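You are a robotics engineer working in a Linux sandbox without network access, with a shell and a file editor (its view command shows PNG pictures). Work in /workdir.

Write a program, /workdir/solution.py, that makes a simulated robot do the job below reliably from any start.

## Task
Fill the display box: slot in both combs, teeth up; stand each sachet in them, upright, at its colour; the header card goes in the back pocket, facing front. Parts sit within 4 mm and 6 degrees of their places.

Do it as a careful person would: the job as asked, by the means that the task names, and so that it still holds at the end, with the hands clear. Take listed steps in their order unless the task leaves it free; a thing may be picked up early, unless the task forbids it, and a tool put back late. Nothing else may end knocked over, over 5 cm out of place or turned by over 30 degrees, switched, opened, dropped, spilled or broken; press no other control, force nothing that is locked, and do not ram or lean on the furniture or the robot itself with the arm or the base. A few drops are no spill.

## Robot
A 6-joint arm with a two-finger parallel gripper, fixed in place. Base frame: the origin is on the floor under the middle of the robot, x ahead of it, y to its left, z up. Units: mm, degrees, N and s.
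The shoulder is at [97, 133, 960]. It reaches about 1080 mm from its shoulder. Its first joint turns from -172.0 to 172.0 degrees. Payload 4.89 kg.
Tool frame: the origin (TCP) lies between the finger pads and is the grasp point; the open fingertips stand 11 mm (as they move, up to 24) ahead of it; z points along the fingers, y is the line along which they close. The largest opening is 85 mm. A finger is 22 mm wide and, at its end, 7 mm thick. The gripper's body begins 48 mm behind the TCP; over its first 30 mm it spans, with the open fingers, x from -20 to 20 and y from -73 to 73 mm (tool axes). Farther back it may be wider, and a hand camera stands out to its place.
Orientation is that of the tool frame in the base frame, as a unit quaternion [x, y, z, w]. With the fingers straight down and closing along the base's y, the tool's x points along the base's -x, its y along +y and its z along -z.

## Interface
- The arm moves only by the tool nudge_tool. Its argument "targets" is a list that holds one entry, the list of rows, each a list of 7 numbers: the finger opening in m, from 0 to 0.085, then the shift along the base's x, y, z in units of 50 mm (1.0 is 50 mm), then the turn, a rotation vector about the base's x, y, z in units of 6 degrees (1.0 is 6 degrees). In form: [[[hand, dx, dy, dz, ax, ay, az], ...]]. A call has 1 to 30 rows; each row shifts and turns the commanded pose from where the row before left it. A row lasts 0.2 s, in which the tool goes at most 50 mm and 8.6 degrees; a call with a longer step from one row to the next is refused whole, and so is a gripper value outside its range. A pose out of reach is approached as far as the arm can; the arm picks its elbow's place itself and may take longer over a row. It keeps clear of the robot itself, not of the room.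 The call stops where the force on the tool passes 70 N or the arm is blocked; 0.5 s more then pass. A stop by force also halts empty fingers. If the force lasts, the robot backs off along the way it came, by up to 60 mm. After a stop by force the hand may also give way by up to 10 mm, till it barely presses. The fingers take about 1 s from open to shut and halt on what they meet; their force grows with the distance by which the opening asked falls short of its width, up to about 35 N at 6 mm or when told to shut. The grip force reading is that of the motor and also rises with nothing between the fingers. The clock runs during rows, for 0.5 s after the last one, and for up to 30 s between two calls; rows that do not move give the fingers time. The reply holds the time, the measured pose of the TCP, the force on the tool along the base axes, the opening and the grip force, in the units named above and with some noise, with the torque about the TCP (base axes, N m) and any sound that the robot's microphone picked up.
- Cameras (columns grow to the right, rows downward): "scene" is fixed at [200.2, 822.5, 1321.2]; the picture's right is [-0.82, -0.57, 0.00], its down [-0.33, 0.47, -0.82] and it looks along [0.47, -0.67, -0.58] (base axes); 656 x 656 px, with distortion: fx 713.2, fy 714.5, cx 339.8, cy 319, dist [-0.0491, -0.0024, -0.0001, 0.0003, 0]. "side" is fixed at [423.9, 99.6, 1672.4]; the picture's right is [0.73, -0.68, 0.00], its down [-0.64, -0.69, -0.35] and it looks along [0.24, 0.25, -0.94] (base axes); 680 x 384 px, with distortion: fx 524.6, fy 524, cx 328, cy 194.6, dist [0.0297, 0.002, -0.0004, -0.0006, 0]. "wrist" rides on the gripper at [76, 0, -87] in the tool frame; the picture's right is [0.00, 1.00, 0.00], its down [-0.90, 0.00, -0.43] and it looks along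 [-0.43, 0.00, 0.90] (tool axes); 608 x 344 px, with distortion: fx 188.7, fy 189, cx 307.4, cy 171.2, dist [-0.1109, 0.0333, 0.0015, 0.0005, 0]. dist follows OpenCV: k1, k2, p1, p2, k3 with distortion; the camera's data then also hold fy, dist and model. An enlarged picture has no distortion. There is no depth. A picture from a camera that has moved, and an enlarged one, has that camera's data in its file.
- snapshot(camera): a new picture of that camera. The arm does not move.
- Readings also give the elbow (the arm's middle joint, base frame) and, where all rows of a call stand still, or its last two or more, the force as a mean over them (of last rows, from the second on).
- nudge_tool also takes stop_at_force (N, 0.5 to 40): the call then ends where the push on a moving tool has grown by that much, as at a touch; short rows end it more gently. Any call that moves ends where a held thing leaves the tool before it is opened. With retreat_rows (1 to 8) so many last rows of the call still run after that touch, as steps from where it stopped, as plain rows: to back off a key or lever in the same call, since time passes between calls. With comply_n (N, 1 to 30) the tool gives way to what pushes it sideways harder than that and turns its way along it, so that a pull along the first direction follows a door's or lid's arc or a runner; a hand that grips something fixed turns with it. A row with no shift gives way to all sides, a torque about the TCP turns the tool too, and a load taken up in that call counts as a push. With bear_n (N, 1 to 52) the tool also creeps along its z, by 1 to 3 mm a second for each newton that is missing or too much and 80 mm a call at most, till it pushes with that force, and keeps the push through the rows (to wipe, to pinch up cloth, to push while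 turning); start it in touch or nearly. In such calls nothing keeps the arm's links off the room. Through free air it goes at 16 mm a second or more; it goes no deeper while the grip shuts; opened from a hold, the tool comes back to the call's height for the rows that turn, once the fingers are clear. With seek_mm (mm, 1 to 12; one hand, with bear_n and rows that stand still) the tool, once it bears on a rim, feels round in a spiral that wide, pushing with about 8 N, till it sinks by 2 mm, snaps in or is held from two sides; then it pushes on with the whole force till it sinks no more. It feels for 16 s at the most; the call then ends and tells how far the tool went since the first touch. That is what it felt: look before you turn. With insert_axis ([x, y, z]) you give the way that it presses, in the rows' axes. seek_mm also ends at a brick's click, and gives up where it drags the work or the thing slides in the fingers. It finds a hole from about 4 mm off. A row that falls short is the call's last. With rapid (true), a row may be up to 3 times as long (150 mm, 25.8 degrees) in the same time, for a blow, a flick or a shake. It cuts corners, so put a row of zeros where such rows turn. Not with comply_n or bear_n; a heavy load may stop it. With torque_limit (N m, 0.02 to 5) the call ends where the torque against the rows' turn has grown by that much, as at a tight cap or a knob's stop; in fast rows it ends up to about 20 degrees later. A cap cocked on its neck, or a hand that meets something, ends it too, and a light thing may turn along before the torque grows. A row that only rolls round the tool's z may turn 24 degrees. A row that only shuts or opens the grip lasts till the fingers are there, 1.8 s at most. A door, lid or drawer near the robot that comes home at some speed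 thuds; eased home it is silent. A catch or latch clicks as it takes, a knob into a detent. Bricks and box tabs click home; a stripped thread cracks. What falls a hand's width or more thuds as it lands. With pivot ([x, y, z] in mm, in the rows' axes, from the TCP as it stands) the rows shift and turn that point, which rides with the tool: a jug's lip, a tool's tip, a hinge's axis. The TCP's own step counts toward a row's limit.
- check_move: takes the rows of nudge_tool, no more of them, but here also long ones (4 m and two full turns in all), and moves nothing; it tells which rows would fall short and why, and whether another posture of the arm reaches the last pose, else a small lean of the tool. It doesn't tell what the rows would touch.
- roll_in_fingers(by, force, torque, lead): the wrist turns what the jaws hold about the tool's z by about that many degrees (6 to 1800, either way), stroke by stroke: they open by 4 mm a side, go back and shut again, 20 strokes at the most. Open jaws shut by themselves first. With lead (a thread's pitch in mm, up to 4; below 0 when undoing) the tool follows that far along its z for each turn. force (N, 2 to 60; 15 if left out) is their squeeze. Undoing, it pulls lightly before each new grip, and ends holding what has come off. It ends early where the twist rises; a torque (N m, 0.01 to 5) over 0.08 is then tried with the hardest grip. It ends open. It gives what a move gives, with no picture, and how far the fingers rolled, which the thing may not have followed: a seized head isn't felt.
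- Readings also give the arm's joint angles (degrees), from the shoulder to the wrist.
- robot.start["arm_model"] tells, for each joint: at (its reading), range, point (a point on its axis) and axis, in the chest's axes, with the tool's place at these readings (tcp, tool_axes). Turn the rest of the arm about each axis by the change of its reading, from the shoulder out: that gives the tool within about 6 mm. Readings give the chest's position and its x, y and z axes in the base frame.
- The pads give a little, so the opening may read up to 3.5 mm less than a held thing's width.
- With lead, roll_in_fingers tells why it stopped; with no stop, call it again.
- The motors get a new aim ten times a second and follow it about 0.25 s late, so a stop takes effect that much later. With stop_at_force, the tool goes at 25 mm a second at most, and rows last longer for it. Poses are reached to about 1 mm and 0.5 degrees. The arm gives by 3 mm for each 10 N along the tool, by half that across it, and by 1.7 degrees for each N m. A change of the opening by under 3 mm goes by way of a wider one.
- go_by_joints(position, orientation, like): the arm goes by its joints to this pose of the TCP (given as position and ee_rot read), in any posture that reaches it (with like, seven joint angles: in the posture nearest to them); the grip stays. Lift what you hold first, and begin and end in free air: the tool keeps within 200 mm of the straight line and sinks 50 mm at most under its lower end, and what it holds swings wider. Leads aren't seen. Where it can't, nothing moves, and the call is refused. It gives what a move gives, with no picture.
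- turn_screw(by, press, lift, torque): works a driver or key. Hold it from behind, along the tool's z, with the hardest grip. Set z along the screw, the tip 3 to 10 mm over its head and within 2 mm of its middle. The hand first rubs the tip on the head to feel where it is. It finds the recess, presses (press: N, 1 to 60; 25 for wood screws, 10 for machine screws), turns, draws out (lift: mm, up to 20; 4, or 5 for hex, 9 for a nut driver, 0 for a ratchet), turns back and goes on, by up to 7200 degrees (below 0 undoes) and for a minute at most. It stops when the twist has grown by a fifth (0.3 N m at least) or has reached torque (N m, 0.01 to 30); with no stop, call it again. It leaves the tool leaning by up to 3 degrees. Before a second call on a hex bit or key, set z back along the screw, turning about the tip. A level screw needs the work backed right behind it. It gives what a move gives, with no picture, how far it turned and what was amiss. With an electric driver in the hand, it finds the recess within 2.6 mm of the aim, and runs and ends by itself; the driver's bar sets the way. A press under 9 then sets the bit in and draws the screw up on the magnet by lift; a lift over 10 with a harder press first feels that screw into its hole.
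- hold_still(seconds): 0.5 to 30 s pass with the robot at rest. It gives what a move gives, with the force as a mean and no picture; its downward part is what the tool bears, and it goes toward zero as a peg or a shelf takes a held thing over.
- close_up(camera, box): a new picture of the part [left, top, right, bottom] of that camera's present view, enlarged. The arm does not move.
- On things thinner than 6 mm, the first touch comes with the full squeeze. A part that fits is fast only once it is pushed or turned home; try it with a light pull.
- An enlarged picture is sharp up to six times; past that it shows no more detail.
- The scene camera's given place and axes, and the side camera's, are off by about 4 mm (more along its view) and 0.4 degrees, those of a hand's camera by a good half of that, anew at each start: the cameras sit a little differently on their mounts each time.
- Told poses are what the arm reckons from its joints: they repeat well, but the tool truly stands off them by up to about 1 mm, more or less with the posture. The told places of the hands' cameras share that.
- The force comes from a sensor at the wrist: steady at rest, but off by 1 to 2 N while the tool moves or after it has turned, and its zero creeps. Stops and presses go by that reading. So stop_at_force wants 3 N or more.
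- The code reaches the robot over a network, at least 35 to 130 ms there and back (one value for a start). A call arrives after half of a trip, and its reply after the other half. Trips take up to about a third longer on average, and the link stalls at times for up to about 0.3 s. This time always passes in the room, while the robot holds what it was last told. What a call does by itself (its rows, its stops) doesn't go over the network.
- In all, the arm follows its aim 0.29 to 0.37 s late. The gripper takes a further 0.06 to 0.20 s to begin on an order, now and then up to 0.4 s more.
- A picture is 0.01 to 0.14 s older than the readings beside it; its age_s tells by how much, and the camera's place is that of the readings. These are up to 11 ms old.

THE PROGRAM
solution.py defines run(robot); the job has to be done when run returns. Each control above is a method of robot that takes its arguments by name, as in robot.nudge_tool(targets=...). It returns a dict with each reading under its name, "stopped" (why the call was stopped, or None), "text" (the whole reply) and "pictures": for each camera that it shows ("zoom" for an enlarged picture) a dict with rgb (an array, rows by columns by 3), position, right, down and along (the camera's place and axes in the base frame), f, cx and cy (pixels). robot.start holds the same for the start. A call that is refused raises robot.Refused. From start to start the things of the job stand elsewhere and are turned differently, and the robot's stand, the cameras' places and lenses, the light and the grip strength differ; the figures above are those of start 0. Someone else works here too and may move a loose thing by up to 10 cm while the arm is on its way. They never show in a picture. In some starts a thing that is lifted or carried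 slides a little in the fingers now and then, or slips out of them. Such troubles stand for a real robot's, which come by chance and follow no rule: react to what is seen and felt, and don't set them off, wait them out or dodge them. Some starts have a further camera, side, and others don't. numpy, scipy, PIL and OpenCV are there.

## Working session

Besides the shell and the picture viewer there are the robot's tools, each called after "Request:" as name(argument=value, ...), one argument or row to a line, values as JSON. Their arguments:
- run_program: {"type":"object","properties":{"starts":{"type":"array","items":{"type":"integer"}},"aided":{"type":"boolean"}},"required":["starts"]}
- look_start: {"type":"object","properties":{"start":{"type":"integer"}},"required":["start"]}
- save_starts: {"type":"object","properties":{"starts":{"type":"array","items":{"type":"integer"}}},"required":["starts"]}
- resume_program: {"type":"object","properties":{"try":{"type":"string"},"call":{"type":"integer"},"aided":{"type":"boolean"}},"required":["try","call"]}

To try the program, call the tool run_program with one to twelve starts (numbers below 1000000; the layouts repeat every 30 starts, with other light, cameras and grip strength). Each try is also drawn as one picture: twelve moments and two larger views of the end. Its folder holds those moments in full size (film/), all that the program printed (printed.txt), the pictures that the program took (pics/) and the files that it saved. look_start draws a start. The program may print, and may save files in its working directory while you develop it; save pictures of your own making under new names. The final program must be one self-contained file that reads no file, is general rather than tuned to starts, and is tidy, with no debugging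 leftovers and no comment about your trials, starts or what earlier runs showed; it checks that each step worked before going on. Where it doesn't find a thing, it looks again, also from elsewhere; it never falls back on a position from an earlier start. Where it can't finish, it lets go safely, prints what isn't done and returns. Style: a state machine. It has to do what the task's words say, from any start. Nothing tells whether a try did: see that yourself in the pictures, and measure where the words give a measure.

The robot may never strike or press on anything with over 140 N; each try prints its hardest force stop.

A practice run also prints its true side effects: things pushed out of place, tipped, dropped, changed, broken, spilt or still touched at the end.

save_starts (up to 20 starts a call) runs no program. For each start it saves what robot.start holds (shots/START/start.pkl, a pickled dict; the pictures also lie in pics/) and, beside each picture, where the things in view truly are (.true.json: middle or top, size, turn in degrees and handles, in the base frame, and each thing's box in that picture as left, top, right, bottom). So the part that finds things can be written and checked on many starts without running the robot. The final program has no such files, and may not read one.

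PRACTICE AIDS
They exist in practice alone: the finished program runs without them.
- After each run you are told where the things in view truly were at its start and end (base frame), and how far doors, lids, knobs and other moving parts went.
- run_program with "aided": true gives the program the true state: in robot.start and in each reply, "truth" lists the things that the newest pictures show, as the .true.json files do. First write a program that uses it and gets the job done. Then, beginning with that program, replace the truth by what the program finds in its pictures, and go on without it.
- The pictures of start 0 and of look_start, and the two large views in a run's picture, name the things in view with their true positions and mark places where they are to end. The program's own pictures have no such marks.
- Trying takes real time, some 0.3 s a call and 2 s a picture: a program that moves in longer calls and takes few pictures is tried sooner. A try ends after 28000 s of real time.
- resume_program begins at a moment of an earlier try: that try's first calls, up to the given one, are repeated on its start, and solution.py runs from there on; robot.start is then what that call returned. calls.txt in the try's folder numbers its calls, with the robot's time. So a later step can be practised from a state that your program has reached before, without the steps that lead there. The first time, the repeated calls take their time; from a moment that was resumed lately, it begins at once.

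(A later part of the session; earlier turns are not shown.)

```bash
cd /workdir/dev && cat p1_geometry.py p2_shapes.py p3_fit.py
```

```text
"""Fill the display box with its two combs, the sachets and the header card.

Things are found by colour, then measured by fitting their known shapes to the edges in the
hand camera's pictures. Lengths are in mm and angles in degrees; poses are 4 x 4 matrices.
"""
import itertools
from collections import Counter
from dataclasses import dataclass
from functools import cached_property

import cv2
import numpy as np
from scipy.ndimage import gaussian_filter1d, maximum_filter1d
from scipy.optimize import least_squares
from scipy.spatial.transform import Rotation

# ---------------------------------------------------------------- poses

X, Y, Z = np.eye(3)


def pose(x=0.0, y=0.0, z=0.0, rx=0.0, ry=0.0, rz=0.0):
    """A shift and a turn given as a rotation vector."""
    matrix = np.eye(4)
    matrix[:3, :3] = cv2.Rodrigues(np.radians([rx, ry, rz]))[0]
    matrix[:3, 3] = x, y, z
    return matrix


def twist(matrix):
    """The six numbers from which pose() makes this matrix."""
    return np.r_[matrix[:3, 3], Rotation.from_matrix(matrix[:3, :3]).as_rotvec(degrees=True)]


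def inverse(matrix):
    return np.linalg.inv(matrix)


def transform(matrix, points):
    return np.asarray(points, float) @ matrix[:3, :3].T + matrix[:3, 3]


def shifted(matrix, shift):
    """The pose moved by a vector of the base frame."""
    return pose(*shift) @ matrix


def heading(matrix):
    return np.degrees(np.arctan2(matrix[1, 0], matrix[0, 0]))


def wrapped(angle, period=360.0):
    return (angle + period / 2) % period - period / 2


def norm(vector):
    return float(np.linalg.norm(vector))


def grid(xs, ys, zs):
    return np.stack(np.meshgrid(xs, ys, zs, indexing="ij"), axis=-1).reshape(-1, 3).astype(float)


# ---------------------------------------------------------------- shapes of the things
# Each shape has its origin in the middle of its foot, x along its long side and z up.
# The box's y points to its back; the card's print faces -y.

BOX_HALF_X, BOX_HALF_Y, WALL, RIM, BACK_RIM, FLOOR = 107.0, 67.0, 3.0, 45.0, 57.0, 4.0
INNER_Y = (-64.0, 56.0)
MIDDLE_Y = sum(INNER_Y) / 2
GUIDES_Y = (MIDDLE_Y + 30.0, MIDDLE_Y - 30.0)
POCKET_Y = 61.5
STRIPE, STRIPE_HALF_Y = 63.5, 56.8
PITCH, SLOT, SPINE, SLOTS = 21.4, 6.4, 12.0, 9
COMB_SIZE = (207.0, 4.0, 42.0)
SACHET_SIZE = (115.0, 5.0, 80.0)
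CARD_SIZE = (150.0, 3.0, 135.0)
LABEL_HALF = 43.0
RACK_FLOOR, RACK_TOP = 4.0, 28.0
COLOURS = ("green", "yellow", "red")


class Shape:
    """A hull to keep clear of, blocks that hide, and points on the edges that show in a picture."""

    def __init__(self, size):
        self.size = np.array(size, float)
        self.hull = np.array([[self.size * (-0.5, -0.5, 0), self.size * (0.5, 0.5, 1)]])
        self.blocks = np.zeros((0, 2, 3))
        self.points, self.tangents, self.lighter = (np.zeros((0, 3)) for _ in range(3))

    def add_block(self, xs, ys, zs):
        block = np.sort(np.array([xs, ys, zs], float), axis=1).T
        self.blocks = np.concatenate([self.blocks, block[None]])

    def add_edge(self, start, end, lighter=(0, 0, 0), spacing=5.0):
        """lighter points along the face on the edge's lighter side, where that is known."""
        start, end = np.array(start, float), np.array(end, float)
        count = max(1, round(norm(end - start) / spacing))
        steps = (np.arange(count)[:, None] + 0.5) / count
        self.points = np.r_[self.points, start + steps * (end - start)]
        self.tangents = np.r_[self.tangents, np.tile((end - start) / norm(end - start), (count, 1))]
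        self.lighter = np.r_[self.lighter, np.tile(lighter, (count, 1))]

    def add_top(self, xs, ys, z, spacing=5.0):
        """The outline of a light face that looks up."""
        (x0, x1), (y0, y1) = sorted(xs), sorted(ys)
        self.add_edge((x0, y0, z), (x1, y0, z), Y, spacing)
        self.add_edge((x0, y1, z), (x1, y1, z), -Y, spacing)
        self.add_edge((x0, y0, z), (x0, y1, z), X, spacing)
        self.add_edge((x1, y0, z), (x1, y1, z), -X, spacing)

    def skin(self, spacing=10.0):
        """Points on the faces of the blocks."""
        clouds = []
        for low, high in self.blocks:
            points = grid(*(np.linspace(a, b, int((b - a) / spacing) + 2) for a, b in zip(low, high)))
            clouds.append(points[np.any((points == low) | (points == high), axis=1)])
        return np.concatenate(clouds)


def box_shape():
    shape = Shape((2 * BOX_HALF_X, 2 * BOX_HALF_Y, BACK_RIM))
    outer, inner, back = BOX_HALF_X, BOX_HALF_X - WALL, BOX_HALF_Y - WALL
    shape.add_block((-outer, outer), (-BOX_HALF_Y, INNER_Y[0]), (0, RIM))
    shape.add_block((-outer, outer), (INNER_Y[1], INNER_Y[1] + WALL), (0, RIM))
    shape.add_block((-outer, outer), (back, BOX_HALF_Y), (0, BACK_RIM))
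    shape.hull = np.array([[(-outer, -BOX_HALF_Y, 0), (outer, back, RIM)], shape.blocks[-1]])
    shape.add_top((-outer, outer), (back, BOX_HALF_Y), BACK_RIM)
    shape.add_edge((-outer, -BOX_HALF_Y, RIM), (outer, -BOX_HALF_Y, RIM), Y)
    for side in (-1, 1):
        shape.add_block((side * inner, side * outer), (-BOX_HALF_Y, back), (0, RIM))
        shape.add_edge((side * outer, -BOX_HALF_Y, RIM), (side * outer, back, RIM), -side * X, 2.5)
        gaps = [INNER_Y[0], GUIDES_Y[1] - 9, GUIDES_Y[1] + 9, GUIDES_Y[0] - 9, GUIDES_Y[0] + 9, INNER_Y[1]]
        for y0, y1 in zip(gaps[::2], gaps[1::2]):
            shape.add_edge((side * inner, y0, RIM), (side * inner, y1, RIM), side * X, 2.5)
        for guide, way in itertools.product(GUIDES_Y, (-1, 1)):
            rib_x, rib_y = (side * (inner - 8), side * inner), guide + way * 8.5
            shape.add_block(rib_x, (guide + way * 4.0, rib_y), (0, RIM))
            shape.add_edge((rib_x[0], rib_y, RIM), (rib_x[1], rib_y, RIM), -way * Y, 2.5)
        for x in (side * 0.5 * STRIPE, side * 1.5 * STRIPE):
            shape.add_edge((x, MIDDLE_Y - STRIPE_HALF_Y, FLOOR), (x, MIDDLE_Y + STRIPE_HALF_Y, FLOOR))
        y = MIDDLE_Y + side * STRIPE_HALF_Y
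        shape.add_edge((-1.5 * STRIPE, y, FLOOR), (1.5 * STRIPE, y, FLOOR))
    return shape


def comb_shape():
    shape = Shape(COMB_SIZE)
    half_x, half_y, top = shape.size / (2, 2, 1)
    bevel_x, shoulder = 3.0, top - 5.0
    shape.add_block((-half_x, half_x), (-half_y, half_y), (0, SPINE))
    for middle in (np.arange(SLOTS + 1) - SLOTS / 2) * PITCH:
        x0, x1 = np.clip(middle + np.array([-1, 1]) * (PITCH - SLOT) / 2, -half_x, half_x)
        shape.add_block((x0, x1), (-half_y, half_y), (0, shoulder))
        shape.add_block((x0 + bevel_x, x1 - bevel_x), (-half_y, half_y), (0, top))
        shape.add_top((x0 + bevel_x, x1 - bevel_x), (-half_y, half_y), top, 2.5)
        for x, way in ((x0, 1), (x1, -1)):
            shape.add_edge((x, -half_y, shoulder), (x, half_y, shoulder), (way * bevel_x, 0, 5.0), 2.0)
            for y in (-half_y, half_y):
                shape.add_edge((x, y, SPINE), (x, y, shoulder), spacing=12.0)
    for middle in (np.arange(SLOTS) - (SLOTS - 1) / 2) * PITCH:
        shape.add_top((middle - SLOT / 2, middle + SLOT / 2), (-half_y, half_y), SPINE, 4.0)
    return shape


def sachet_shape():
    shape = Shape(SACHET_SIZE)
    half_x, _, top = shape.size / (2, 2, 1)
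    shape.add_block((1 - half_x, half_x - 1), (-0.2, 0.2), (1, top - 1))
    shape.add_block((-38, 38), (-2, 2), (10, top - 10))
    shape.add_edge((-half_x, 0, top), (half_x, 0, top), spacing=4.0)
    for side in (-1, 1):
        shape.add_edge((side * half_x, 0, RACK_TOP), (side * half_x, 0, top), spacing=4.0)
        for y in (-1.0, 1.0):
            shape.add_edge((side * LABEL_HALF, y, RACK_TOP), (side * LABEL_HALF, y, top), spacing=4.0)
    return shape


def card_shape():
    shape = Shape(CARD_SIZE)
    half_x, half_y, top = shape.size / (2, 2, 1)
    shape.add_block((-half_x, half_x), (-half_y, half_y), (0, top))
    for y in (-half_y, half_y):
        shape.add_edge((-half_x, y, top), (half_x, y, top), spacing=4.0)
        for x in (-half_x, half_x):
            shape.add_edge((x, y, RACK_TOP), (x, y, top), spacing=4.0)
    return shape


def hand_shape(opening):
    """The gripper in the tool frame: its body, then each finger from the tip back."""
    shape = Shape((40, 146, 100))
    half, rise = opening / 2, 13.0 * (opening / 85.0) ** 2.5
    shape.add_block((-20, 20), (-73, 73), (-100, -48))
    for side in (-1, 1):
        shape.add_block((-11, 11), (side * half, side * (half + 7.5)), (-14 - rise, 24 - rise))
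        shape.add_block((-11, 11), (side * half, side * (half + 14)), (-14 - rise, 18 - rise))
        shape.add_block((-18, 18), (side * 0.8 * half, side * (half + 30)), (-35 - rise, -13 - rise))
        shape.add_block((-20, 20), (side * 0.4 * half, side * (0.6 * half + 46)), (-55 - rise, -30 - rise))
    return shape


def wrist_shape():
    """What stands behind the fingers: knuckles, body, camera and the arm's last link."""
    shape = Shape((150, 146, 290))
    shape.add_block((-14, 14), (-33, 33), (-24, -17))
    shape.add_block((-14, 14), (-52, 52), (-40, -26))
    shape.add_block((-20, 20), (-73, 73), (-78, -42))
    shape.add_block((-45, 45), (-45, 45), (-290, -78))
    shape.add_block((-57, 100), (-20, 20), (-115, -75))
    return shape


BOX, COMB, SACHET, CARD = box_shape(), comb_shape(), sachet_shape(), card_shape()


class Body:
    """A thing and where it is believed to be. It rides along with its holder, if it has one."""

    def __init__(self, name, shape, matrix, colour=None):
        self.name, self.shape, self.colour = name, shape, colour
        self.holder, self.local = None, matrix

    @property
    def pose(self):
        return self.local if self.holder is None else self.holder.pose @ self.local

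    @pose.setter
    def pose(self, matrix):
        self.local = matrix if self.holder is None else inverse(self.holder.pose) @ matrix

    def attach(self, holder):
        matrix, self.holder = self.pose, holder
        self.pose = matrix

    def corners(self):
        half_x, half_y, height = self.shape.size / (2, 2, 1)
        return transform(self.pose, grid((-half_x, half_x), (-half_y, half_y), (0, height)))

    def distance(self, points):
        """From the nearest of the points to the thing's hull."""
        local = transform(inverse(self.pose), points)
        return min(np.linalg.norm(local - np.clip(local, low, high), axis=1).min() for low, high in self.shape.hull)


# ---------------------------------------------------------------- measuring in pictures

def lens_matrix(picture):
    return np.array([[picture["f"], 0, picture["cx"]], [0, picture["fy"], picture["cy"]], [0, 0, 1]], float)


class View:
    """An undistorted picture. mount is the camera's six-number offset from its told pose."""

    def __init__(self, picture, mount=None, hand=None):
        self.rgb = np.asarray(picture["rgb"], np.float32)
        self.f, self.centre = picture["f"], np.array([picture["cx"], picture["cy"]])
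        if "dist" in picture:
            self.rgb = cv2.undistort(self.rgb, lens_matrix(picture), np.array(picture["dist"], float), None,
                                     lens_matrix(dict(picture, fy=self.f)))
        axes = np.array([picture["right"], picture["down"], picture["along"]], float).T
        self.told = pose(*picture["position"])
        self.told[:3, :3] = Rotation.from_matrix(axes).as_matrix()
        self.mount = np.zeros(6) if mount is None else mount
        self.hand = hand

    @property
    def pose(self):
        return self.told @ pose(*self.mount)

    def project(self, points, camera=None):
        local = transform(inverse(self.pose if camera is None else camera), points)
        return self.centre + self.f * local[..., :2] / np.maximum(local[..., 2:], 1.0)

    def shows(self, points, bodies, border=3):
        """Which points lie in the picture and are hidden neither by a body nor by the hand."""
        pixels = self.project(points)
        seen = np.all((pixels >= border) & (pixels < np.array(self.rgb.shape[1::-1]) - border), axis=1)
        for body in [*bodies, *([self.hand] if self.hand else [])]:
            back = inverse(body.pose)
            starts = transform(back, points[seen])[:, None]
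            rays = transform(back, self.pose[:3, 3]) - starts
            rays[rays == 0] = 1e-9
            low = (body.shape.blocks[:, 0] + 0.1 - starts) / rays
            high = (body.shape.blocks[:, 1] - 0.1 - starts) / rays
            enter, leave = np.minimum(low, high).max(axis=2), np.maximum(low, high).min(axis=2)
            seen[seen] = ~np.any((np.maximum(enter, 0.002) < leave) & (enter < 0.9), axis=1)
        return seen

    def sample(self, image, pixels):
        pixels = np.asarray(pixels, np.float32)
        return cv2.remap(image, pixels[..., 0], pixels[..., 1], cv2.INTER_LINEAR, borderMode=cv2.BORDER_REPLICATE)

    @cached_property
    def colours(self):
        return colour_maps(self.rgb)

    @cached_property
    def uncovered(self):
        """One where the picture shows the room, zero on the hand and on the border."""
        height, width = self.rgb.shape[:2]
        pixels = grid(np.linspace(0, width - 1, 80), np.linspace(0, height - 1, 60), 0)
        rays = np.c_[(pixels[:, :2] - self.centre) / self.f, np.ones(len(pixels))]
        seen = self.shows(transform(self.pose, 300 * rays), []).reshape(80, 60).T
        return cv2.resize(seen.astype(np.float32), (width, height), interpolation=cv2.INTER_NEAREST)


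class Trace:
    """The visible edge points of a body in one view, and the contrast across each."""

    STEP = 0.5

    def __init__(self, view, body, others):
        self.view = view
        points = transform(body.pose, body.shape.points)
        tangents, lighter = body.shape.tangents @ body.pose[:3, :3].T, body.shape.lighter @ body.pose[:3, :3].T
        pixels = view.project(points)
        along = view.project(points + tangents) - pixels
        length = np.linalg.norm(along, axis=1)
        scale = view.f / np.linalg.norm(points - view.pose[:3, 3], axis=1)
        self.seen = view.shows(points, {body, *others}) & (length > 0.15 * scale)
        self.points, self.pixels = points[self.seen], pixels[self.seen]
        self.along = along[self.seen] / length[self.seen, None]
        self.across = self.along[:, ::-1] * (1, -1)
        towards = view.project(self.points + 0.1 * lighter[self.seen]) - self.pixels
        self.polarity = np.sign(np.round(np.sum(towards * self.across, axis=1), 3))

    def scan(self, reach):
        """Measure the contrast up to reach pixels to either side of each point."""
        self.half = int(np.ceil(reach / self.STEP)) + 2
        offsets = np.arange(-self.half - 6, self.half + 7) * self.STEP
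        line = self.pixels[:, None] + offsets[:, None] * self.across[:, None]
        profile = np.mean([self.view.sample(self.view.rgb, line + k * self.along[:, None])
                           for k in (-2, -1, 0, 1, 2)], axis=0)
        slope = gaussian_filter1d(profile, 0.7 / self.STEP, axis=1, order=1)[:, 6:-6] / self.STEP
        level = gaussian_filter1d(profile.mean(axis=2), 2 / self.STEP, axis=1)[:, 6:-6]
        self.slope = np.linalg.norm(slope, axis=2)
        contrast = self.slope / (level + 25)
        wrong_way = self.polarity[:, None] * slope.sum(axis=2) < 0
        self.strength = np.where(wrong_way, 0.3, 1.0) * contrast ** 2 / (contrast ** 2 + 0.07 ** 2)
        self.peaks = np.zeros(self.slope.shape, bool)
        self.peaks[:, 1:-1] = (self.slope[:, 1:-1] >= self.slope[:, :-2]) & (self.slope[:, 1:-1] > self.slope[:, 2:])

    def nearest_edges(self, reach):
        """The offset in pixels and the strength of the best edge near each point."""
        self.scan(reach)
        offsets = np.arange(-self.half, self.half + 1) * self.STEP
        merit = self.peaks * self.strength * np.exp(-0.5 * (offsets / (0.7 * reach)) ** 2)
        rows, best = np.arange(len(merit)), np.clip(merit.argmax(axis=1), 1, 2 * self.half - 1)
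        before, peak, after = (self.slope[rows, best + k] for k in (-1, 0, 1))
        fraction = np.clip(0.5 * (before - after) / np.minimum(before - 2 * peak + after, -1e-6), -0.5, 0.5)
        return offsets[best] + fraction * self.STEP, (self.peaks * self.strength)[rows, best]

    def sensitivity(self, frame):
        """Pixels across each edge for a unit of each of the six motions of a frame."""
        arms = self.points - frame[:3, 3]
        motions = [*frame[:3, :3].T, *(np.radians(np.cross(axis, arms)) for axis in frame[:3, :3].T)]
        return np.stack([np.sum((self.view.project(self.points + 0.1 * motion) - self.pixels) * self.across, axis=1)
                         for motion in motions], axis=1) / 0.1


def traces_of(body, views, others):
    traces = [Trace(view, body, others) for view in views]
    return [trace for trace in traces if len(trace.points) >= 4]


def search_edges(body, views, others, spans, frame):
    """Try the motions of the frame within spans on a grid; move the body by the best one."""
    traces = traces_of(body, views, others)
    if not traces:
        return
    spans = np.array(spans, float)
    gains = np.concatenate([trace.sensitivity(frame) for trace in traces])
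    sweep = spans * np.sqrt(np.mean(gains ** 2, axis=0))
    step = 0.6
    while np.prod(2 * np.ceil(sweep / step) + 1) * len(gains) > 1.5e7:
        step *= 1.15
    axes = [np.linspace(-span, span, 2 * int(np.ceil(pixels / step)) + 1) for span, pixels in zip(spans, sweep)]
    motions = np.stack(np.meshgrid(*axes, indexing="ij"), axis=-1).reshape(-1, 6).astype(np.float32)
    for trace in traces:
        trace.scan(min(150.0, (np.abs(gains) @ spans).max()) + 2)
    ridges = np.concatenate([trace.peaks * trace.strength for trace in traces])
    ridges = maximum_filter1d(ridges, 1 + 2 * int(step / Trace.STEP), axis=1)
    ridges = gaussian_filter1d(ridges, max(0.6, 0.5 * step) / Trace.STEP, axis=1).astype(np.float32)
    half = traces[0].half
    score = np.zeros(len(motions), np.float32)
    for ridge, gain in zip(ridges, (gains / Trace.STEP).astype(np.float32)):
        score += ridge.take((motions @ gain + (half + 0.5)).astype(np.int32), mode="clip")
    score *= 1 - 0.02 * np.sum((motions / np.maximum(spans, 1e-6)) ** 2, axis=1)
    body.pose = frame @ pose(*motions[score.argmax()]) @ inverse(frame) @ body.pose


def fit_edges(body, views, others, searches, spread):
    """Move the body onto its edges; return the share of them that agree, along the axis where it is least.

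    searches lists the spans of coarse searches, and spread how far each of the six motions
    is expected to go. Both are in the body's axes, about the middle of its top.
    """
    offset = pose(z=body.shape.size[2])
    start = body.pose @ offset
    for spans in searches:
        search_edges(body, views, others, spans, body.pose @ offset)
    stiffness = 1 / np.maximum(spread, 1e-3) ** 2
    for reach in (2.5, 2.0, 1.5, 1.5):
        traces = traces_of(body, views, others)
        if not traces:
            return 0.0
        frame = body.pose @ offset
        gains = np.concatenate([trace.sensitivity(frame) for trace in traces])
        offsets, strengths = np.concatenate([trace.nearest_edges(reach) for trace in traces], axis=1)
        gone, motion = twist(inverse(start) @ frame), np.zeros(6)
        for _ in range(5):
            weights = strengths / (1 + ((offsets - gains @ motion) / (0.35 * reach)) ** 2)
            weighted = gains.T * weights
            motion = np.linalg.solve(weighted @ gains + np.diag(stiffness), weighted @ offsets - stiffness * gone)
        body.pose = frame @ pose(*motion) @ inverse(offset)
    agree = (np.abs(offsets - gains @ motion) < 1.0) & (strengths > 0.35)
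    votes = gains[:, :3] ** 2 / np.sum(gains[:, :3] ** 2, axis=1, keepdims=True)
    return float(np.min((agree @ votes + 4 * agree.mean()) / (votes.sum(axis=0) + 4)))


def calibrate(box, views, others):
    """Find the hand camera's offset, and the box's pose, from views of the box from several sides."""
    mount = views[0].mount
    matches = []
    for view in views:
        seen = Body(box.name, BOX, box.pose, box.colour)
        agreement = fit_edges(seen, [view], others, [(9, 9, 0, 0, 0, 2.5), (2, 2, 7, 0, 0, 0)], (9, 9, 5, 0.6, 0.6, 3))
        if agreement < 0.5:
            continue
        trace = Trace(view, seen, others)
        offsets, strengths = trace.nearest_edges(1.5)
        matches.append((view, transform(inverse(seen.pose), trace.points), trace.across,
                        trace.pixels + offsets[:, None] * trace.across, np.sqrt(strengths)))
    if len(matches) < 3:
        return False
    start = box.pose
    spread = np.r_[2.5, 2.5, 2.5, 0.25, 0.25, 0.25, 20, 20, 10, 5, np.tile([0.3, 0.3, 0.3, 0.05, 0.05, 0.05], len(matches))]

    def box_pose(values):
        return start @ pose(*values[6:9], 0, 0, values[9])

    def misfits(values):
        parts = [values / spread]
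        for (view, points, across, pixels, weights), play in zip(matches, values[10:].reshape(-1, 6)):
            camera = view.told @ pose(*values[:6]) @ pose(*play)
            off = np.sum((view.project(transform(box_pose(values), points), camera) - pixels) * across, axis=1)
            parts.append(weights * np.sign(off) * np.sqrt(2 * np.hypot(1, off / 0.5) - 2) * 0.5)
        return np.concatenate(parts)

    values = least_squares(misfits, np.zeros(len(spread)), x_scale=spread, diff_step=1e-4).x
    if np.abs(values / spread).max() > 5:
        return False
    mount[:] = values[:6]
    box.pose = box_pose(values)
    return True
```

```bash
cd /workdir/dev && cat p4_find.py p5_arm.py p6_plan.py
```

```text
# ---------------------------------------------------------------- finding by colour
# A pattern lists (colour, weight, points): where a thing shows that colour, and, with a
# weight below zero, where round it the colour has to end.

def ramp(values, zero, one):
    return np.clip((values - zero) / (one - zero), 0, 1)


def colour_maps(rgb):
    """How well each pixel fits each of the colours that the things have."""
    hue, saturation, value = cv2.split(cv2.cvtColor(cv2.GaussianBlur(rgb, (0, 0), 0.8) / 255, cv2.COLOR_RGB2HSV))
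    hue = wrapped(hue - 60) + 60
    maps = {
        "green": ramp(hue, 60, 85) * ramp(hue, 190, 170) * ramp(saturation, 0.12, 0.25),
        "yellow": ramp(hue, 35, 42) * ramp(hue, 80, 66) * ramp(saturation * hue / 60, 0.3, 0.5),
        "red": ramp(hue, -30, -15) * ramp(hue, 20, 10) * ramp(saturation, 0.42, 0.58),
        "white": ramp(saturation, 0.28, 0.15) * ramp(value, 0.4, 0.7),
    }
    maps["print"] = np.maximum.reduce([maps[colour] for colour in COLOURS])
    return maps


def box_pattern(stripes):
    ys = MIDDLE_Y + np.linspace(-1, 1, 5) * (STRIPE_HALF_Y - 7)
    xs = np.linspace(-1, 1, 3) * (STRIPE / 2 - 6)
    pattern = [(colour, 1 / 3, grid(k * STRIPE + xs, ys, FLOOR)) for k, colour in enumerate(stripes, -1)]
    ring = np.r_[grid(np.array([-1, 1]) * (1.5 * STRIPE + 7), ys, FLOOR),
                 grid(np.linspace(-80, 80, 6), MIDDLE_Y + np.array([-1, 1]) * (STRIPE_HALF_Y + 8), FLOOR)]
    return pattern + [("print", -0.7, ring)]


def comb_pattern():
    teeth, top = (np.arange(SLOTS + 1) - SLOTS / 2) * PITCH, COMB_SIZE[2]
    beyond = grid(np.array([-1, 1]) * (teeth[-1] + PITCH), 0, top)
    return [("white", 1.0, grid(teeth, 0, top)), ("white", -0.8, grid(teeth, (-11, 11), top)),
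            ("white", -0.2, grid(teeth[1:] - PITCH / 2, 0, top)), ("white", -0.2, beyond)]


def sheet_pattern(colour, half_length, top, depths):
    """An upright sheet whose colour reaches its upper edge, and is bare of print at two depths under it."""
    xs = np.linspace(-1, 1, 7) * (half_length - depths[0])
    upper, lower = top - np.array(depths)
    beyond = grid(np.array([-1, 1]) * (half_length + 6), 0, (upper, lower))
    return [(colour, 0.65, grid(xs, 0, upper)), (colour, 0.35, grid(xs, 0, lower)),
            (colour, -0.6, grid(xs, 0, top + 9)), (colour, -0.4, beyond)]


def pattern_of(body):
    if body.shape is BOX:
        return box_pattern(body.colour)
    if body.shape is COMB:
        return comb_pattern()
    if body.shape is CARD:
        return sheet_pattern("green", CARD_SIZE[0] / 2, CARD_SIZE[2], (12, 48))
    return sheet_pattern(body.colour, LABEL_HALF, SACHET_SIZE[2], (6, 36))


def colour_at(views, colour, points):
    """The mean over the views of a colour at an array of points; zero where no view shows one."""
    total, count = np.zeros((2, *points.shape[:-1]), np.float32)
    for view in views:
        pixels = view.project(points)
        valid = view.sample(view.uncovered, pixels)
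        total += valid * view.sample(view.colours[colour], pixels)
        count += valid
    return total / np.maximum(count, 1.0)


def candidates(pattern, views, centre, radius, yaws, cell=2.0, count=1):
    """The best (score, pose) of a pattern that stands level with the centre, within radius of it."""
    half = int(radius / cell)
    margin = int(max(np.linalg.norm(points[:, :2], axis=1).max() for _, _, points in pattern) / cell) + 2
    steps = np.arange(-half - margin, half + margin + 1) * cell
    plane = (grid(steps, steps, 0) + centre).reshape(len(steps), len(steps), 3)
    layers = {(colour, z): None for colour, _, points in pattern for z in points[:, 2]}
    layers = {(colour, z): colour_at(views, colour, plane + z * Z) for colour, z in layers}
    size = 2 * half + 1
    best, best_yaw = np.full((2, size, size), -1.0, np.float32)
    for yaw in yaws:
        score = np.zeros((size, size), np.float32)
        for colour, weight, points in pattern:
            cells = np.round(transform(pose(rz=yaw), points)[:, :2] / cell).astype(int) + margin
            score += weight / len(points) * sum(layers[colour, z][i:i + size, j:j + size]
                                                for (i, j), z in zip(cells, points[:, 2]))
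        best_yaw[score > best] = yaw
        best = np.maximum(best, score)
    peaks = np.argwhere((best == cv2.dilate(best, np.ones((9, 9)))) & (best > 0.1))
    peaks = sorted(peaks, key=lambda peak: -best[tuple(peak)])[:count]
    return [(float(best[i, j]), pose(*plane[i + margin, j + margin], 0, 0, best_yaw[i, j])) for i, j in peaks]


def colour_match(body, views, others):
    """The share of the body's visible coloured points that show their colour."""
    matches = []
    for view, (colour, weight, points) in itertools.product(views, pattern_of(body)):
        points = transform(body.pose, points)
        points = points[view.shows(points, [other for other in others if other is not body])]
        if weight > 0 and len(points):
            matches.extend(view.sample(view.colours[colour], view.project(points)[None])[0])
    return float(np.mean(matches)) if matches else 0.0


def measure(body, views, others, slack=4.0):
    """Refit a body that stands within slack of where it is believed; return whether it is there."""
    believed = body.pose
    turn = np.degrees(slack / (body.shape.size[0] / 2))
    search = (slack, slack, 0, 0, 0, turn)
    if body.shape is BOX:
        there = fit_edges(body, views, others, [search], np.array([slack, slack, 1, 0, 0, turn]) / 8) > 0.55
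    elif body.shape is COMB:
        there = fit_edges(body, views, others, [search], (slack, slack, 1.0, 0.7, 0.2, turn)) > 0.5
    else:
        searches = [(slack, slack + 4, 0, 5, 0, turn), (1.5, 1.5, 1.5, 3, 0, 0.8)]
        there = (fit_edges(body, views, others, searches, (slack, slack + 4, 1.0, 3.0, 0.2, turn)) > 0.5
                 and colour_match(body, views, others) > 0.2)
    if not there:
        body.pose = believed
    return there


def stripe_orders():
    return [COLOURS[k:] + COLOURS[:k] for k in range(len(COLOURS))]


def box_candidates(views, centre, radius, heights, cell, count=1):
    """Boxes whose floor stripes would explain the views, the likeliest first."""
    found = [(score, Body("display box", BOX, matrix, stripes))
             for stripes, height in itertools.product(stripe_orders(), heights)
             for score, matrix in candidates(box_pattern(stripes), views, np.r_[centre[:2], height], radius,
                                             np.arange(0, 360, 1.25 * cell), cell, count)]
    return [box for score, box in sorted(found, key=lambda entry: -entry[0]) if score > 0.45]


def face_box(box, views):
    """The box fitted to its edges, either way round, or None if neither way fits."""
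    about_stripes = pose(0, MIDDLE_Y, 0, rz=180) @ pose(0, -MIDDLE_Y, 0)
    options = [box, Body(box.name, BOX, box.pose @ about_stripes, box.colour[::-1])]
    searches = [(8, 8, 0, 0, 0, 4), (3, 3, 14, 0, 0, 0), (3, 3, 2, 0, 0, 1)]
    agreements = [np.mean([fit_edges(option, [view], [], searches, (8, 8, 10, 0, 0, 4)) for view in views])
                  for option in options]
    return options[np.argmax(agreements)] if max(agreements) > 0.5 else None


def face_card(card, views, others):
    """Turn the card's frame so that its print faces -y; return whether a face was seen well enough."""
    lettering = grid(np.linspace(-55, 55, 56), 0, np.linspace(0.45, 0.9, 25) * CARD_SIZE[2])
    points, vote = transform(card.pose, lettering), 0.0
    for view in views:
        eye = transform(inverse(card.pose), view.pose[:3, 3]) - lettering.mean(axis=0)
        seen = view.shows(points, [other for other in others if other is not card])
        if abs(eye[1]) > 0.25 * norm(eye) and seen.mean() > 0.7:
            shade = np.log(view.sample(view.rgb, view.project(points).reshape(56, 25, 2)).mean(axis=2) + 10)
            detail = (shade - cv2.GaussianBlur(shade, (0, 0), 3)).ravel()[seen].std()
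            vote += -eye[1] / norm(eye) * np.clip(np.log(detail / 0.09), -1, 1)
    if vote < 0:
        card.pose = card.pose @ pose(rz=180)
    return abs(vote) > 0.1


def find_standing(shape, colour, wanted, views, centre, radius, others):
    """Up to so many parts of one sort that stand in racks and are not among the others."""
    name = {COMB: "comb", CARD: "header card"}.get(shape, f"{colour} sachet")
    found = []
    pattern = pattern_of(Body(name, shape, None, colour))
    for score, matrix in candidates(pattern, views, centre, radius, np.arange(0, 180, 3), count=wanted + 5):
        part, known = Body(name, shape, matrix, colour), [*others, *found]
        top = transform(matrix, grid(np.linspace(-0.4, 0.4, 15) * shape.size[0], 0, shape.size[2] - 10))
        if len(found) == wanted or score < 0.3 or any(body.distance(top) < 6 for body in known):
            continue
        if measure(part, views, known, 14.0 if shape is CARD else 8.0) and (shape is not CARD or face_card(part, views, known)):
            found.append(part)
    return found


# ---------------------------------------------------------------- the arm

SHOULDER, WRIST_LENGTH, WRIST_OFFSET, WRIST_LINK = np.array([60.0, 0.0, 960.0]), 242.0, 133.0, 100.0
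MAX_STRETCH, MAX_ROLL = 806.0, 165.0
FINGERTIP = 24.0
DOWN = pose(ry=180)
WRIST_SKIN = wrist_shape().skin(12.0)


class Mishap(Exception):
    """A step did not go as planned."""


def pointing(yaw, pitch=0.0):
    """Fingers down, the camera looking along yaw; pitch swings the fingers that way too."""
    return pose(rz=yaw) @ pose(ry=-pitch) @ DOWN


def bearing(point):
    return np.degrees(np.arctan2(point[1] - SHOULDER[1], point[0] - SHOULDER[0]))


def posture(tool):
    """How far upper arm and forearm stretch for this pose, and the first and last joint's angles."""
    wrist = tool[:3, 3] - WRIST_LENGTH * tool[:3, 2] - SHOULDER
    first = np.arctan2(wrist[1], wrist[0]) - np.arcsin(min(1.0, WRIST_OFFSET / norm(wrist[:2])))
    side = np.array([-np.sin(first), np.cos(first), 0.0])
    link = np.cross(tool[:3, 2], side)
    link /= norm(link)
    last = np.arctan2(link @ tool[:3, 1], -link @ tool[:3, 0])
    return norm(wrist - WRIST_OFFSET * side - WRIST_LINK * link), np.degrees(first), np.degrees(last)


def tilt_and_yaw(tool):
    """The tool's tilt from fingers down, as a rotation vector, and its yaw as the last joint counts it."""
    axis = np.cross(-Z, tool[:3, 2])
    tilt = np.degrees(np.arccos(np.clip(-tool[2, 2], -1, 1))) * axis / max(norm(axis), 1e-9)
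    _, first, last = posture(tool)
    return np.r_[tilt[:2], first - last + wrapped(heading(pose(0, 0, 0, *-tilt) @ tool @ DOWN) - first + last)]


def between(start, end, step):
    """Poses on the way from start to end, at most step mm and 7 degrees apart."""
    first, last = (np.r_[tool[:3, 3], tilt_and_yaw(tool)] for tool in (start, end))
    count = int(max(norm((last - first)[:3]) / step, norm((last - first)[3:]) / 7.0)) + 1
    return [pose(*values[:5]) @ pointing(values[5]) for values in np.linspace(first, last, count + 1)[1:]]


def leaned(tool, pivot, limit, axis=None):
    """The pose, leaned towards the robot about a level axis just enough to be reached, or None."""
    across = pose(rz=bearing(pivot))[:3, 1]
    axis = -across if axis is None else -np.sign(axis @ across) * axis
    for angle in np.arange(0, limit + 0.01, 0.5):
        candidate = pose(*pivot, *(angle * axis)) @ pose(*-pivot) @ tool
        stretch, _, last = posture(candidate)
        if stretch <= MAX_STRETCH:
            return candidate if abs(last) <= MAX_ROLL else None
    return None


class Arm:
    """Moves the tool to poses of the base frame, and takes pictures with the hand camera."""

    def __init__(self, robot):
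        self.robot, self.reading = robot, robot.start
        self.lens = robot.start["pictures"]["wrist"]
        self.camera = inverse(self.pose) @ View(self.lens).told
        self.mount = np.zeros(6)
        self.opening = 85.0
        self.aim = self.pose        # the commanded pose, which the measured one scatters round

    @property
    def pose(self):
        matrix = pose(*self.reading["position"])
        matrix[:3, :3] = Rotation.from_quat(self.reading["ee_rot"]).as_matrix()
        return matrix

    @property
    def width(self):
        return self.reading["gripper_width"]

    def move(self, *targets, step=40.0, touch=None, rest=0):
        """Go through the poses. With touch (N), stop at a contact and return whether there was one."""
        poses = [self.aim]
        for target in targets:
            poses += between(poses[-1], target, step)
        poses += poses[-1:] * rest
        rows = [[self.opening / 1000, *(b[:3, 3] - a[:3, 3]) / 50, *twist(b @ inverse(a))[3:] / 6]
                for a, b in zip(poses, poses[1:])]
        options = {"stop_at_force": touch} if touch else {}
        for first in range(0, len(rows), 30):
            self.reading = self.robot.nudge_tool(targets=[np.array(rows[first:first + 30]).tolist()], **options)
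            self.aim, stopped = self.pose, self.reading["stopped"]
            if touch and stopped and "as much as was asked" in stopped:
                return True
            if stopped:
                raise Mishap(stopped)
        miss = twist(inverse(poses[-1]) @ self.pose)
        if norm(miss[:3]) > 6.0:
            raise Mishap("the arm fell short of its aim")
        if norm(miss[:3]) < 2.0:
            self.aim = poses[-1] @ pose(*0.25 * miss)
        return False

    def set_fingers(self, opening):
        self.opening = opening
        self.move(rest=3)

    def look(self, points, border=15.0):
        """An enlarged picture that just holds the points."""
        height, width = self.lens["rgb"].shape[:2]
        local = transform(inverse(self.pose @ self.camera), points)
        rays = np.c_[np.clip(local[:, :2] / np.maximum(local[:, 2:], 10.0), -1.7, 1.7), np.ones(len(local))]
        pixels = cv2.projectPoints(rays, np.zeros(3), np.zeros(3), lens_matrix(self.lens),
                                   np.array(self.lens["dist"], float))[0][:, 0]
        low, high = np.clip([pixels.min(axis=0) - border, pixels.max(axis=0) + border], 0, (width, height))
        half = np.clip(np.max((high - low) / (width, height)), 0.3, 1.0) * np.array([width, height]) / 2
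        middle = np.clip((low + high) / 2, half, (width, height) - half)
        reply = self.robot.close_up(camera="wrist", box=np.round(np.r_[middle - half, middle + half]).astype(int).tolist())
        return View(reply["pictures"]["zoom"], self.mount, Body("hand", hand_shape(self.width), self.pose))


def clearance(tools, points, bodies):
    """The least gap between the bodies and some points of the tool frame, over several poses."""
    cloud = np.concatenate([transform(tool, points) for tool in tools])
    cloud = cloud[cloud[:, 2] < max((body.corners()[:, 2].max() for body in bodies), default=0) + 30]
    return min((body.distance(cloud) for body in bodies if len(cloud)), default=30.0)


def route(start, goal, points, bodies):
    """Waypoints from start to goal that lift the points of the tool frame clear over the bodies."""
    wanted = min(22.0, 0.8 * clearance([start, goal], points, bodies))
    for height in max(start[2, 3], goal[2, 3]) + np.arange(0, 260, 15):
        over = [shifted(tool, (height - tool[2, 3]) * Z) for tool in (start, goal)]
        over = [tool if height - end[2, 3] < 1 else leaned(tool, tool[:3, 3] - 100 * Z, 30)
                for tool, end in zip(over, (start, goal))]
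        if over[0] is None or over[1] is None:
            continue
        way = [start, *over, goal]
        tools = [tool for a, b in zip(way, way[1:]) for tool in between(a, b, 10.0)]
        if max(posture(tool)[0] for tool in tools) < MAX_STRETCH + 5 and clearance(tools, points, bodies) >= wanted:
            return [b for a, b in zip(way, way[1:]) if not np.allclose(a, b)]
    raise Mishap("there is no free way for the hand")


# ---------------------------------------------------------------- how each part is handled

@dataclass(frozen=True)
class Kind:
    """How to handle a kind of part. Heights are those of its foot over the foot of the box."""
    width: float                # between the shut fingers
    opening: float              # of the fingers as they come down round it
    holds: tuple                # where along it the fingers may take it
    depth: float                # of the grasp point under its top
    max_pitch: float            # of the hand, within the part's plane
    side_step: float            # of the camera, to see its face
    lifted: float               # clear of its rack and its neighbours
    high: float                 # clear of all that is in the box before it
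    hover: float                # just over the mouth of its slot
    mouth: float
    seat: float
    search: tuple               # the step aside after it has caught on the mouth
    max_lean: float = 0.0       # out of its plane, which its rack and its slot leave room for


KINDS = {
    COMB: Kind(width=4.0, opening=22.0, holds=tuple(PITCH * np.arange(-3, 4)), depth=-1.0, max_pitch=55,
               side_step=0.0, lifted=68.0, high=80.0, hover=60.0, mouth=RIM, seat=FLOOR, search=(1.2, 0.0)),
    SACHET: Kind(width=5.0, opening=22.0, holds=(-15.0, 0.0, 15.0), depth=2.0, max_pitch=35,
                 side_step=45.0, lifted=104.0, high=118.0, hover=62.0, mouth=FLOOR + COMB_SIZE[2],
                 seat=FLOOR + SPINE, search=(2.0, 0.0)),
    CARD: Kind(width=3.0, opening=50.0, holds=(-55.0, -28.0, 0.0, 28.0, 55.0), depth=10.0, max_pitch=50,
               side_step=60.0, lifted=62.0, high=130.0, hover=82.0, mouth=RIM, seat=FLOOR, search=(0.0, 0.9),
               max_lean=5.5),
}
POCKET_PLAY, AIR_LEAN = 1.6, 12.0
THROUGH, CORNER_DEPTH, CARD_TILT, CARD_SWAY = 10.0, 7.0, 7.0, 3.5


@dataclass(eq=False)
class Place:
    """Where a part belongs, in the box's frame."""
    name: str
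    shape: Shape
    local: np.ndarray
    colour: str = None

    def suits(self, part):
        return part.shape is self.shape and part.colour == self.colour


def places_in(box):
    places = [Place(f"{name} comb", COMB, pose(0, y, FLOOR)) for name, y in zip(("back", "front"), GUIDES_Y)]
    for slot in range(SLOTS):
        colour = box.colour[slot * len(box.colour) // SLOTS]
        local = pose((slot - (SLOTS - 1) / 2) * PITCH, MIDDLE_Y, KINDS[SACHET].seat, rz=90)
        places.append(Place(f"{colour} sachet in slot {slot + 1}", SACHET, local, colour))
    return places + [Place("header card", CARD, pose(0, POCKET_Y, FLOOR))]


def misplacement(part, target):
    """The shift of the part's middle from its place, in the place's axes, and the angle between them."""
    middle = pose(z=part.shape.size[2] / 2)
    turns = (0,) if part.shape is CARD else (0, 180)
    errors = [twist(inverse(target @ middle) @ part.pose @ middle @ pose(rz=turn)) for turn in turns]
    error = min(errors, key=lambda error: norm(error[3:]))
    return error[:3], norm(error[3:])


def upright(part):
    """The part's pose once the fingers have righted it in its slot."""
    foot = transform(part.pose, (0, 0, 12)) - 12 * Z
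    return pose(*foot, rz=heading(part.pose))


def near_side(part):
    """The sign of the part's y that points to the robot."""
    return np.sign(part.pose[:3, 1] @ (SHOULDER - part.pose[:3, 3]))


def holding(foot, height, grip, max_lean):
    """The tool pose that holds a part with its foot at a height over the pose foot, or None."""
    raised = shifted(foot, height * Z)
    return leaned(raised @ grip, raised[:3, 3], max_lean, raised[:3, 0])


def lean_of(matrix):
    """How far a part leans out of the upright plane."""
    return abs(np.degrees(np.arcsin(matrix[2, 1])))


def picking(foot, grip, kind):
    """The tool poses at the grasp and with the part lifted, or None."""
    lifted = holding(foot, kind.lifted - RACK_FLOOR, grip, 2 * kind.max_lean)
    grasp = holding(foot, 0, grip, kind.max_lean)
    return None if lifted is None or grasp is None else [grasp, lifted]


def placing(target, grip, kind):
    """The tool poses with the part high over its place, hovering, through the mouth, and at its deepest.

    The card's pocket has no lead-in. So the card goes in by one corner, well short of the pocket's
    end, and slides to that end before the other corner comes down: three more poses after hovering.
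    """
    def held(height, max_lean, motion=np.eye(4)):
        return holding(target, height - kind.seat, motion @ grip, max_lean)

    way, sway = [held(kind.hover, 0)], np.eye(4)
    if kind is KINDS[CARD]:
        end = np.sign(target[:3, 0] @ (SHOULDER - target[:3, 3]))
        corner, sway = end * CARD_SIZE[0] / 2, pose(end * CARD_SWAY)
        tilt = pose(corner, ry=end * CARD_TILT) @ pose(-corner)
        way = [held(kind.hover, AIR_LEAN, inverse(sway) @ tilt)]
        way += [held(kind.mouth - CORNER_DEPTH, AIR_LEAN, motion) for motion in (inverse(sway) @ tilt, sway @ tilt, sway)]
    tools = [held(kind.high, AIR_LEAN), *way, held(kind.mouth - THROUGH, kind.max_lean, sway)]
    if any(tool is None for tool in tools):
        return None
    slope = np.tan(np.radians(lean_of(tools[-1] @ inverse(grip))))
    depth = min(kind.mouth - kind.seat, POCKET_PLAY / max(slope, 1e-3))
    return tools + [shifted(tools[-1], (THROUGH - depth) * Z)]


def choose_grip(part, target, bodies):
    """The tool's pose in the part's frame, and the turn of the target, that suit both ends best."""
    kind, foot = KINDS[part.shape], upright(part)
    pitches = np.arange(-kind.max_pitch, kind.max_pitch + 1, 5)
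    turns = (0,) if part.shape is CARD else (0, 180)
    options = []
    for hold, pitch, side in itertools.product(kind.holds, pitches, (0, 180)):
        grip = pose(hold, 0, part.shape.size[2] - kind.depth) @ pointing(side, pitch)
        pick = picking(foot, grip, kind)
        for turn in turns if pick else ():
            place = placing(target @ pose(rz=turn), grip, kind)
            if place:
                leans = sum(lean_of(tool @ inverse(grip)) for tool in (pick[0], place[-1]))
                strain = max(posture(tool)[0] for tool in pick + place) - (MAX_STRETCH - 15)
                rolls = [posture(tool)[2] for tool in (pick[0], place[-1])]
                swing = abs(rolls[0] - rolls[1]) + abs(rolls[0]) / 4
                cost = max(-pitch, 1.5 * pitch) / 10 + abs(hold) / 25 + 2 * leans + max(strain, 0) / 8 + swing / 60
                options.append((cost, grip, turn, pick + place))
    others = [body for body in bodies if body is not part]
    for _, grip, turn, tools in sorted(options, key=lambda option: option[0]):
        if clearance(tools, WRIST_SKIN, others) > 3.0:
            return grip, turn
    return None
```

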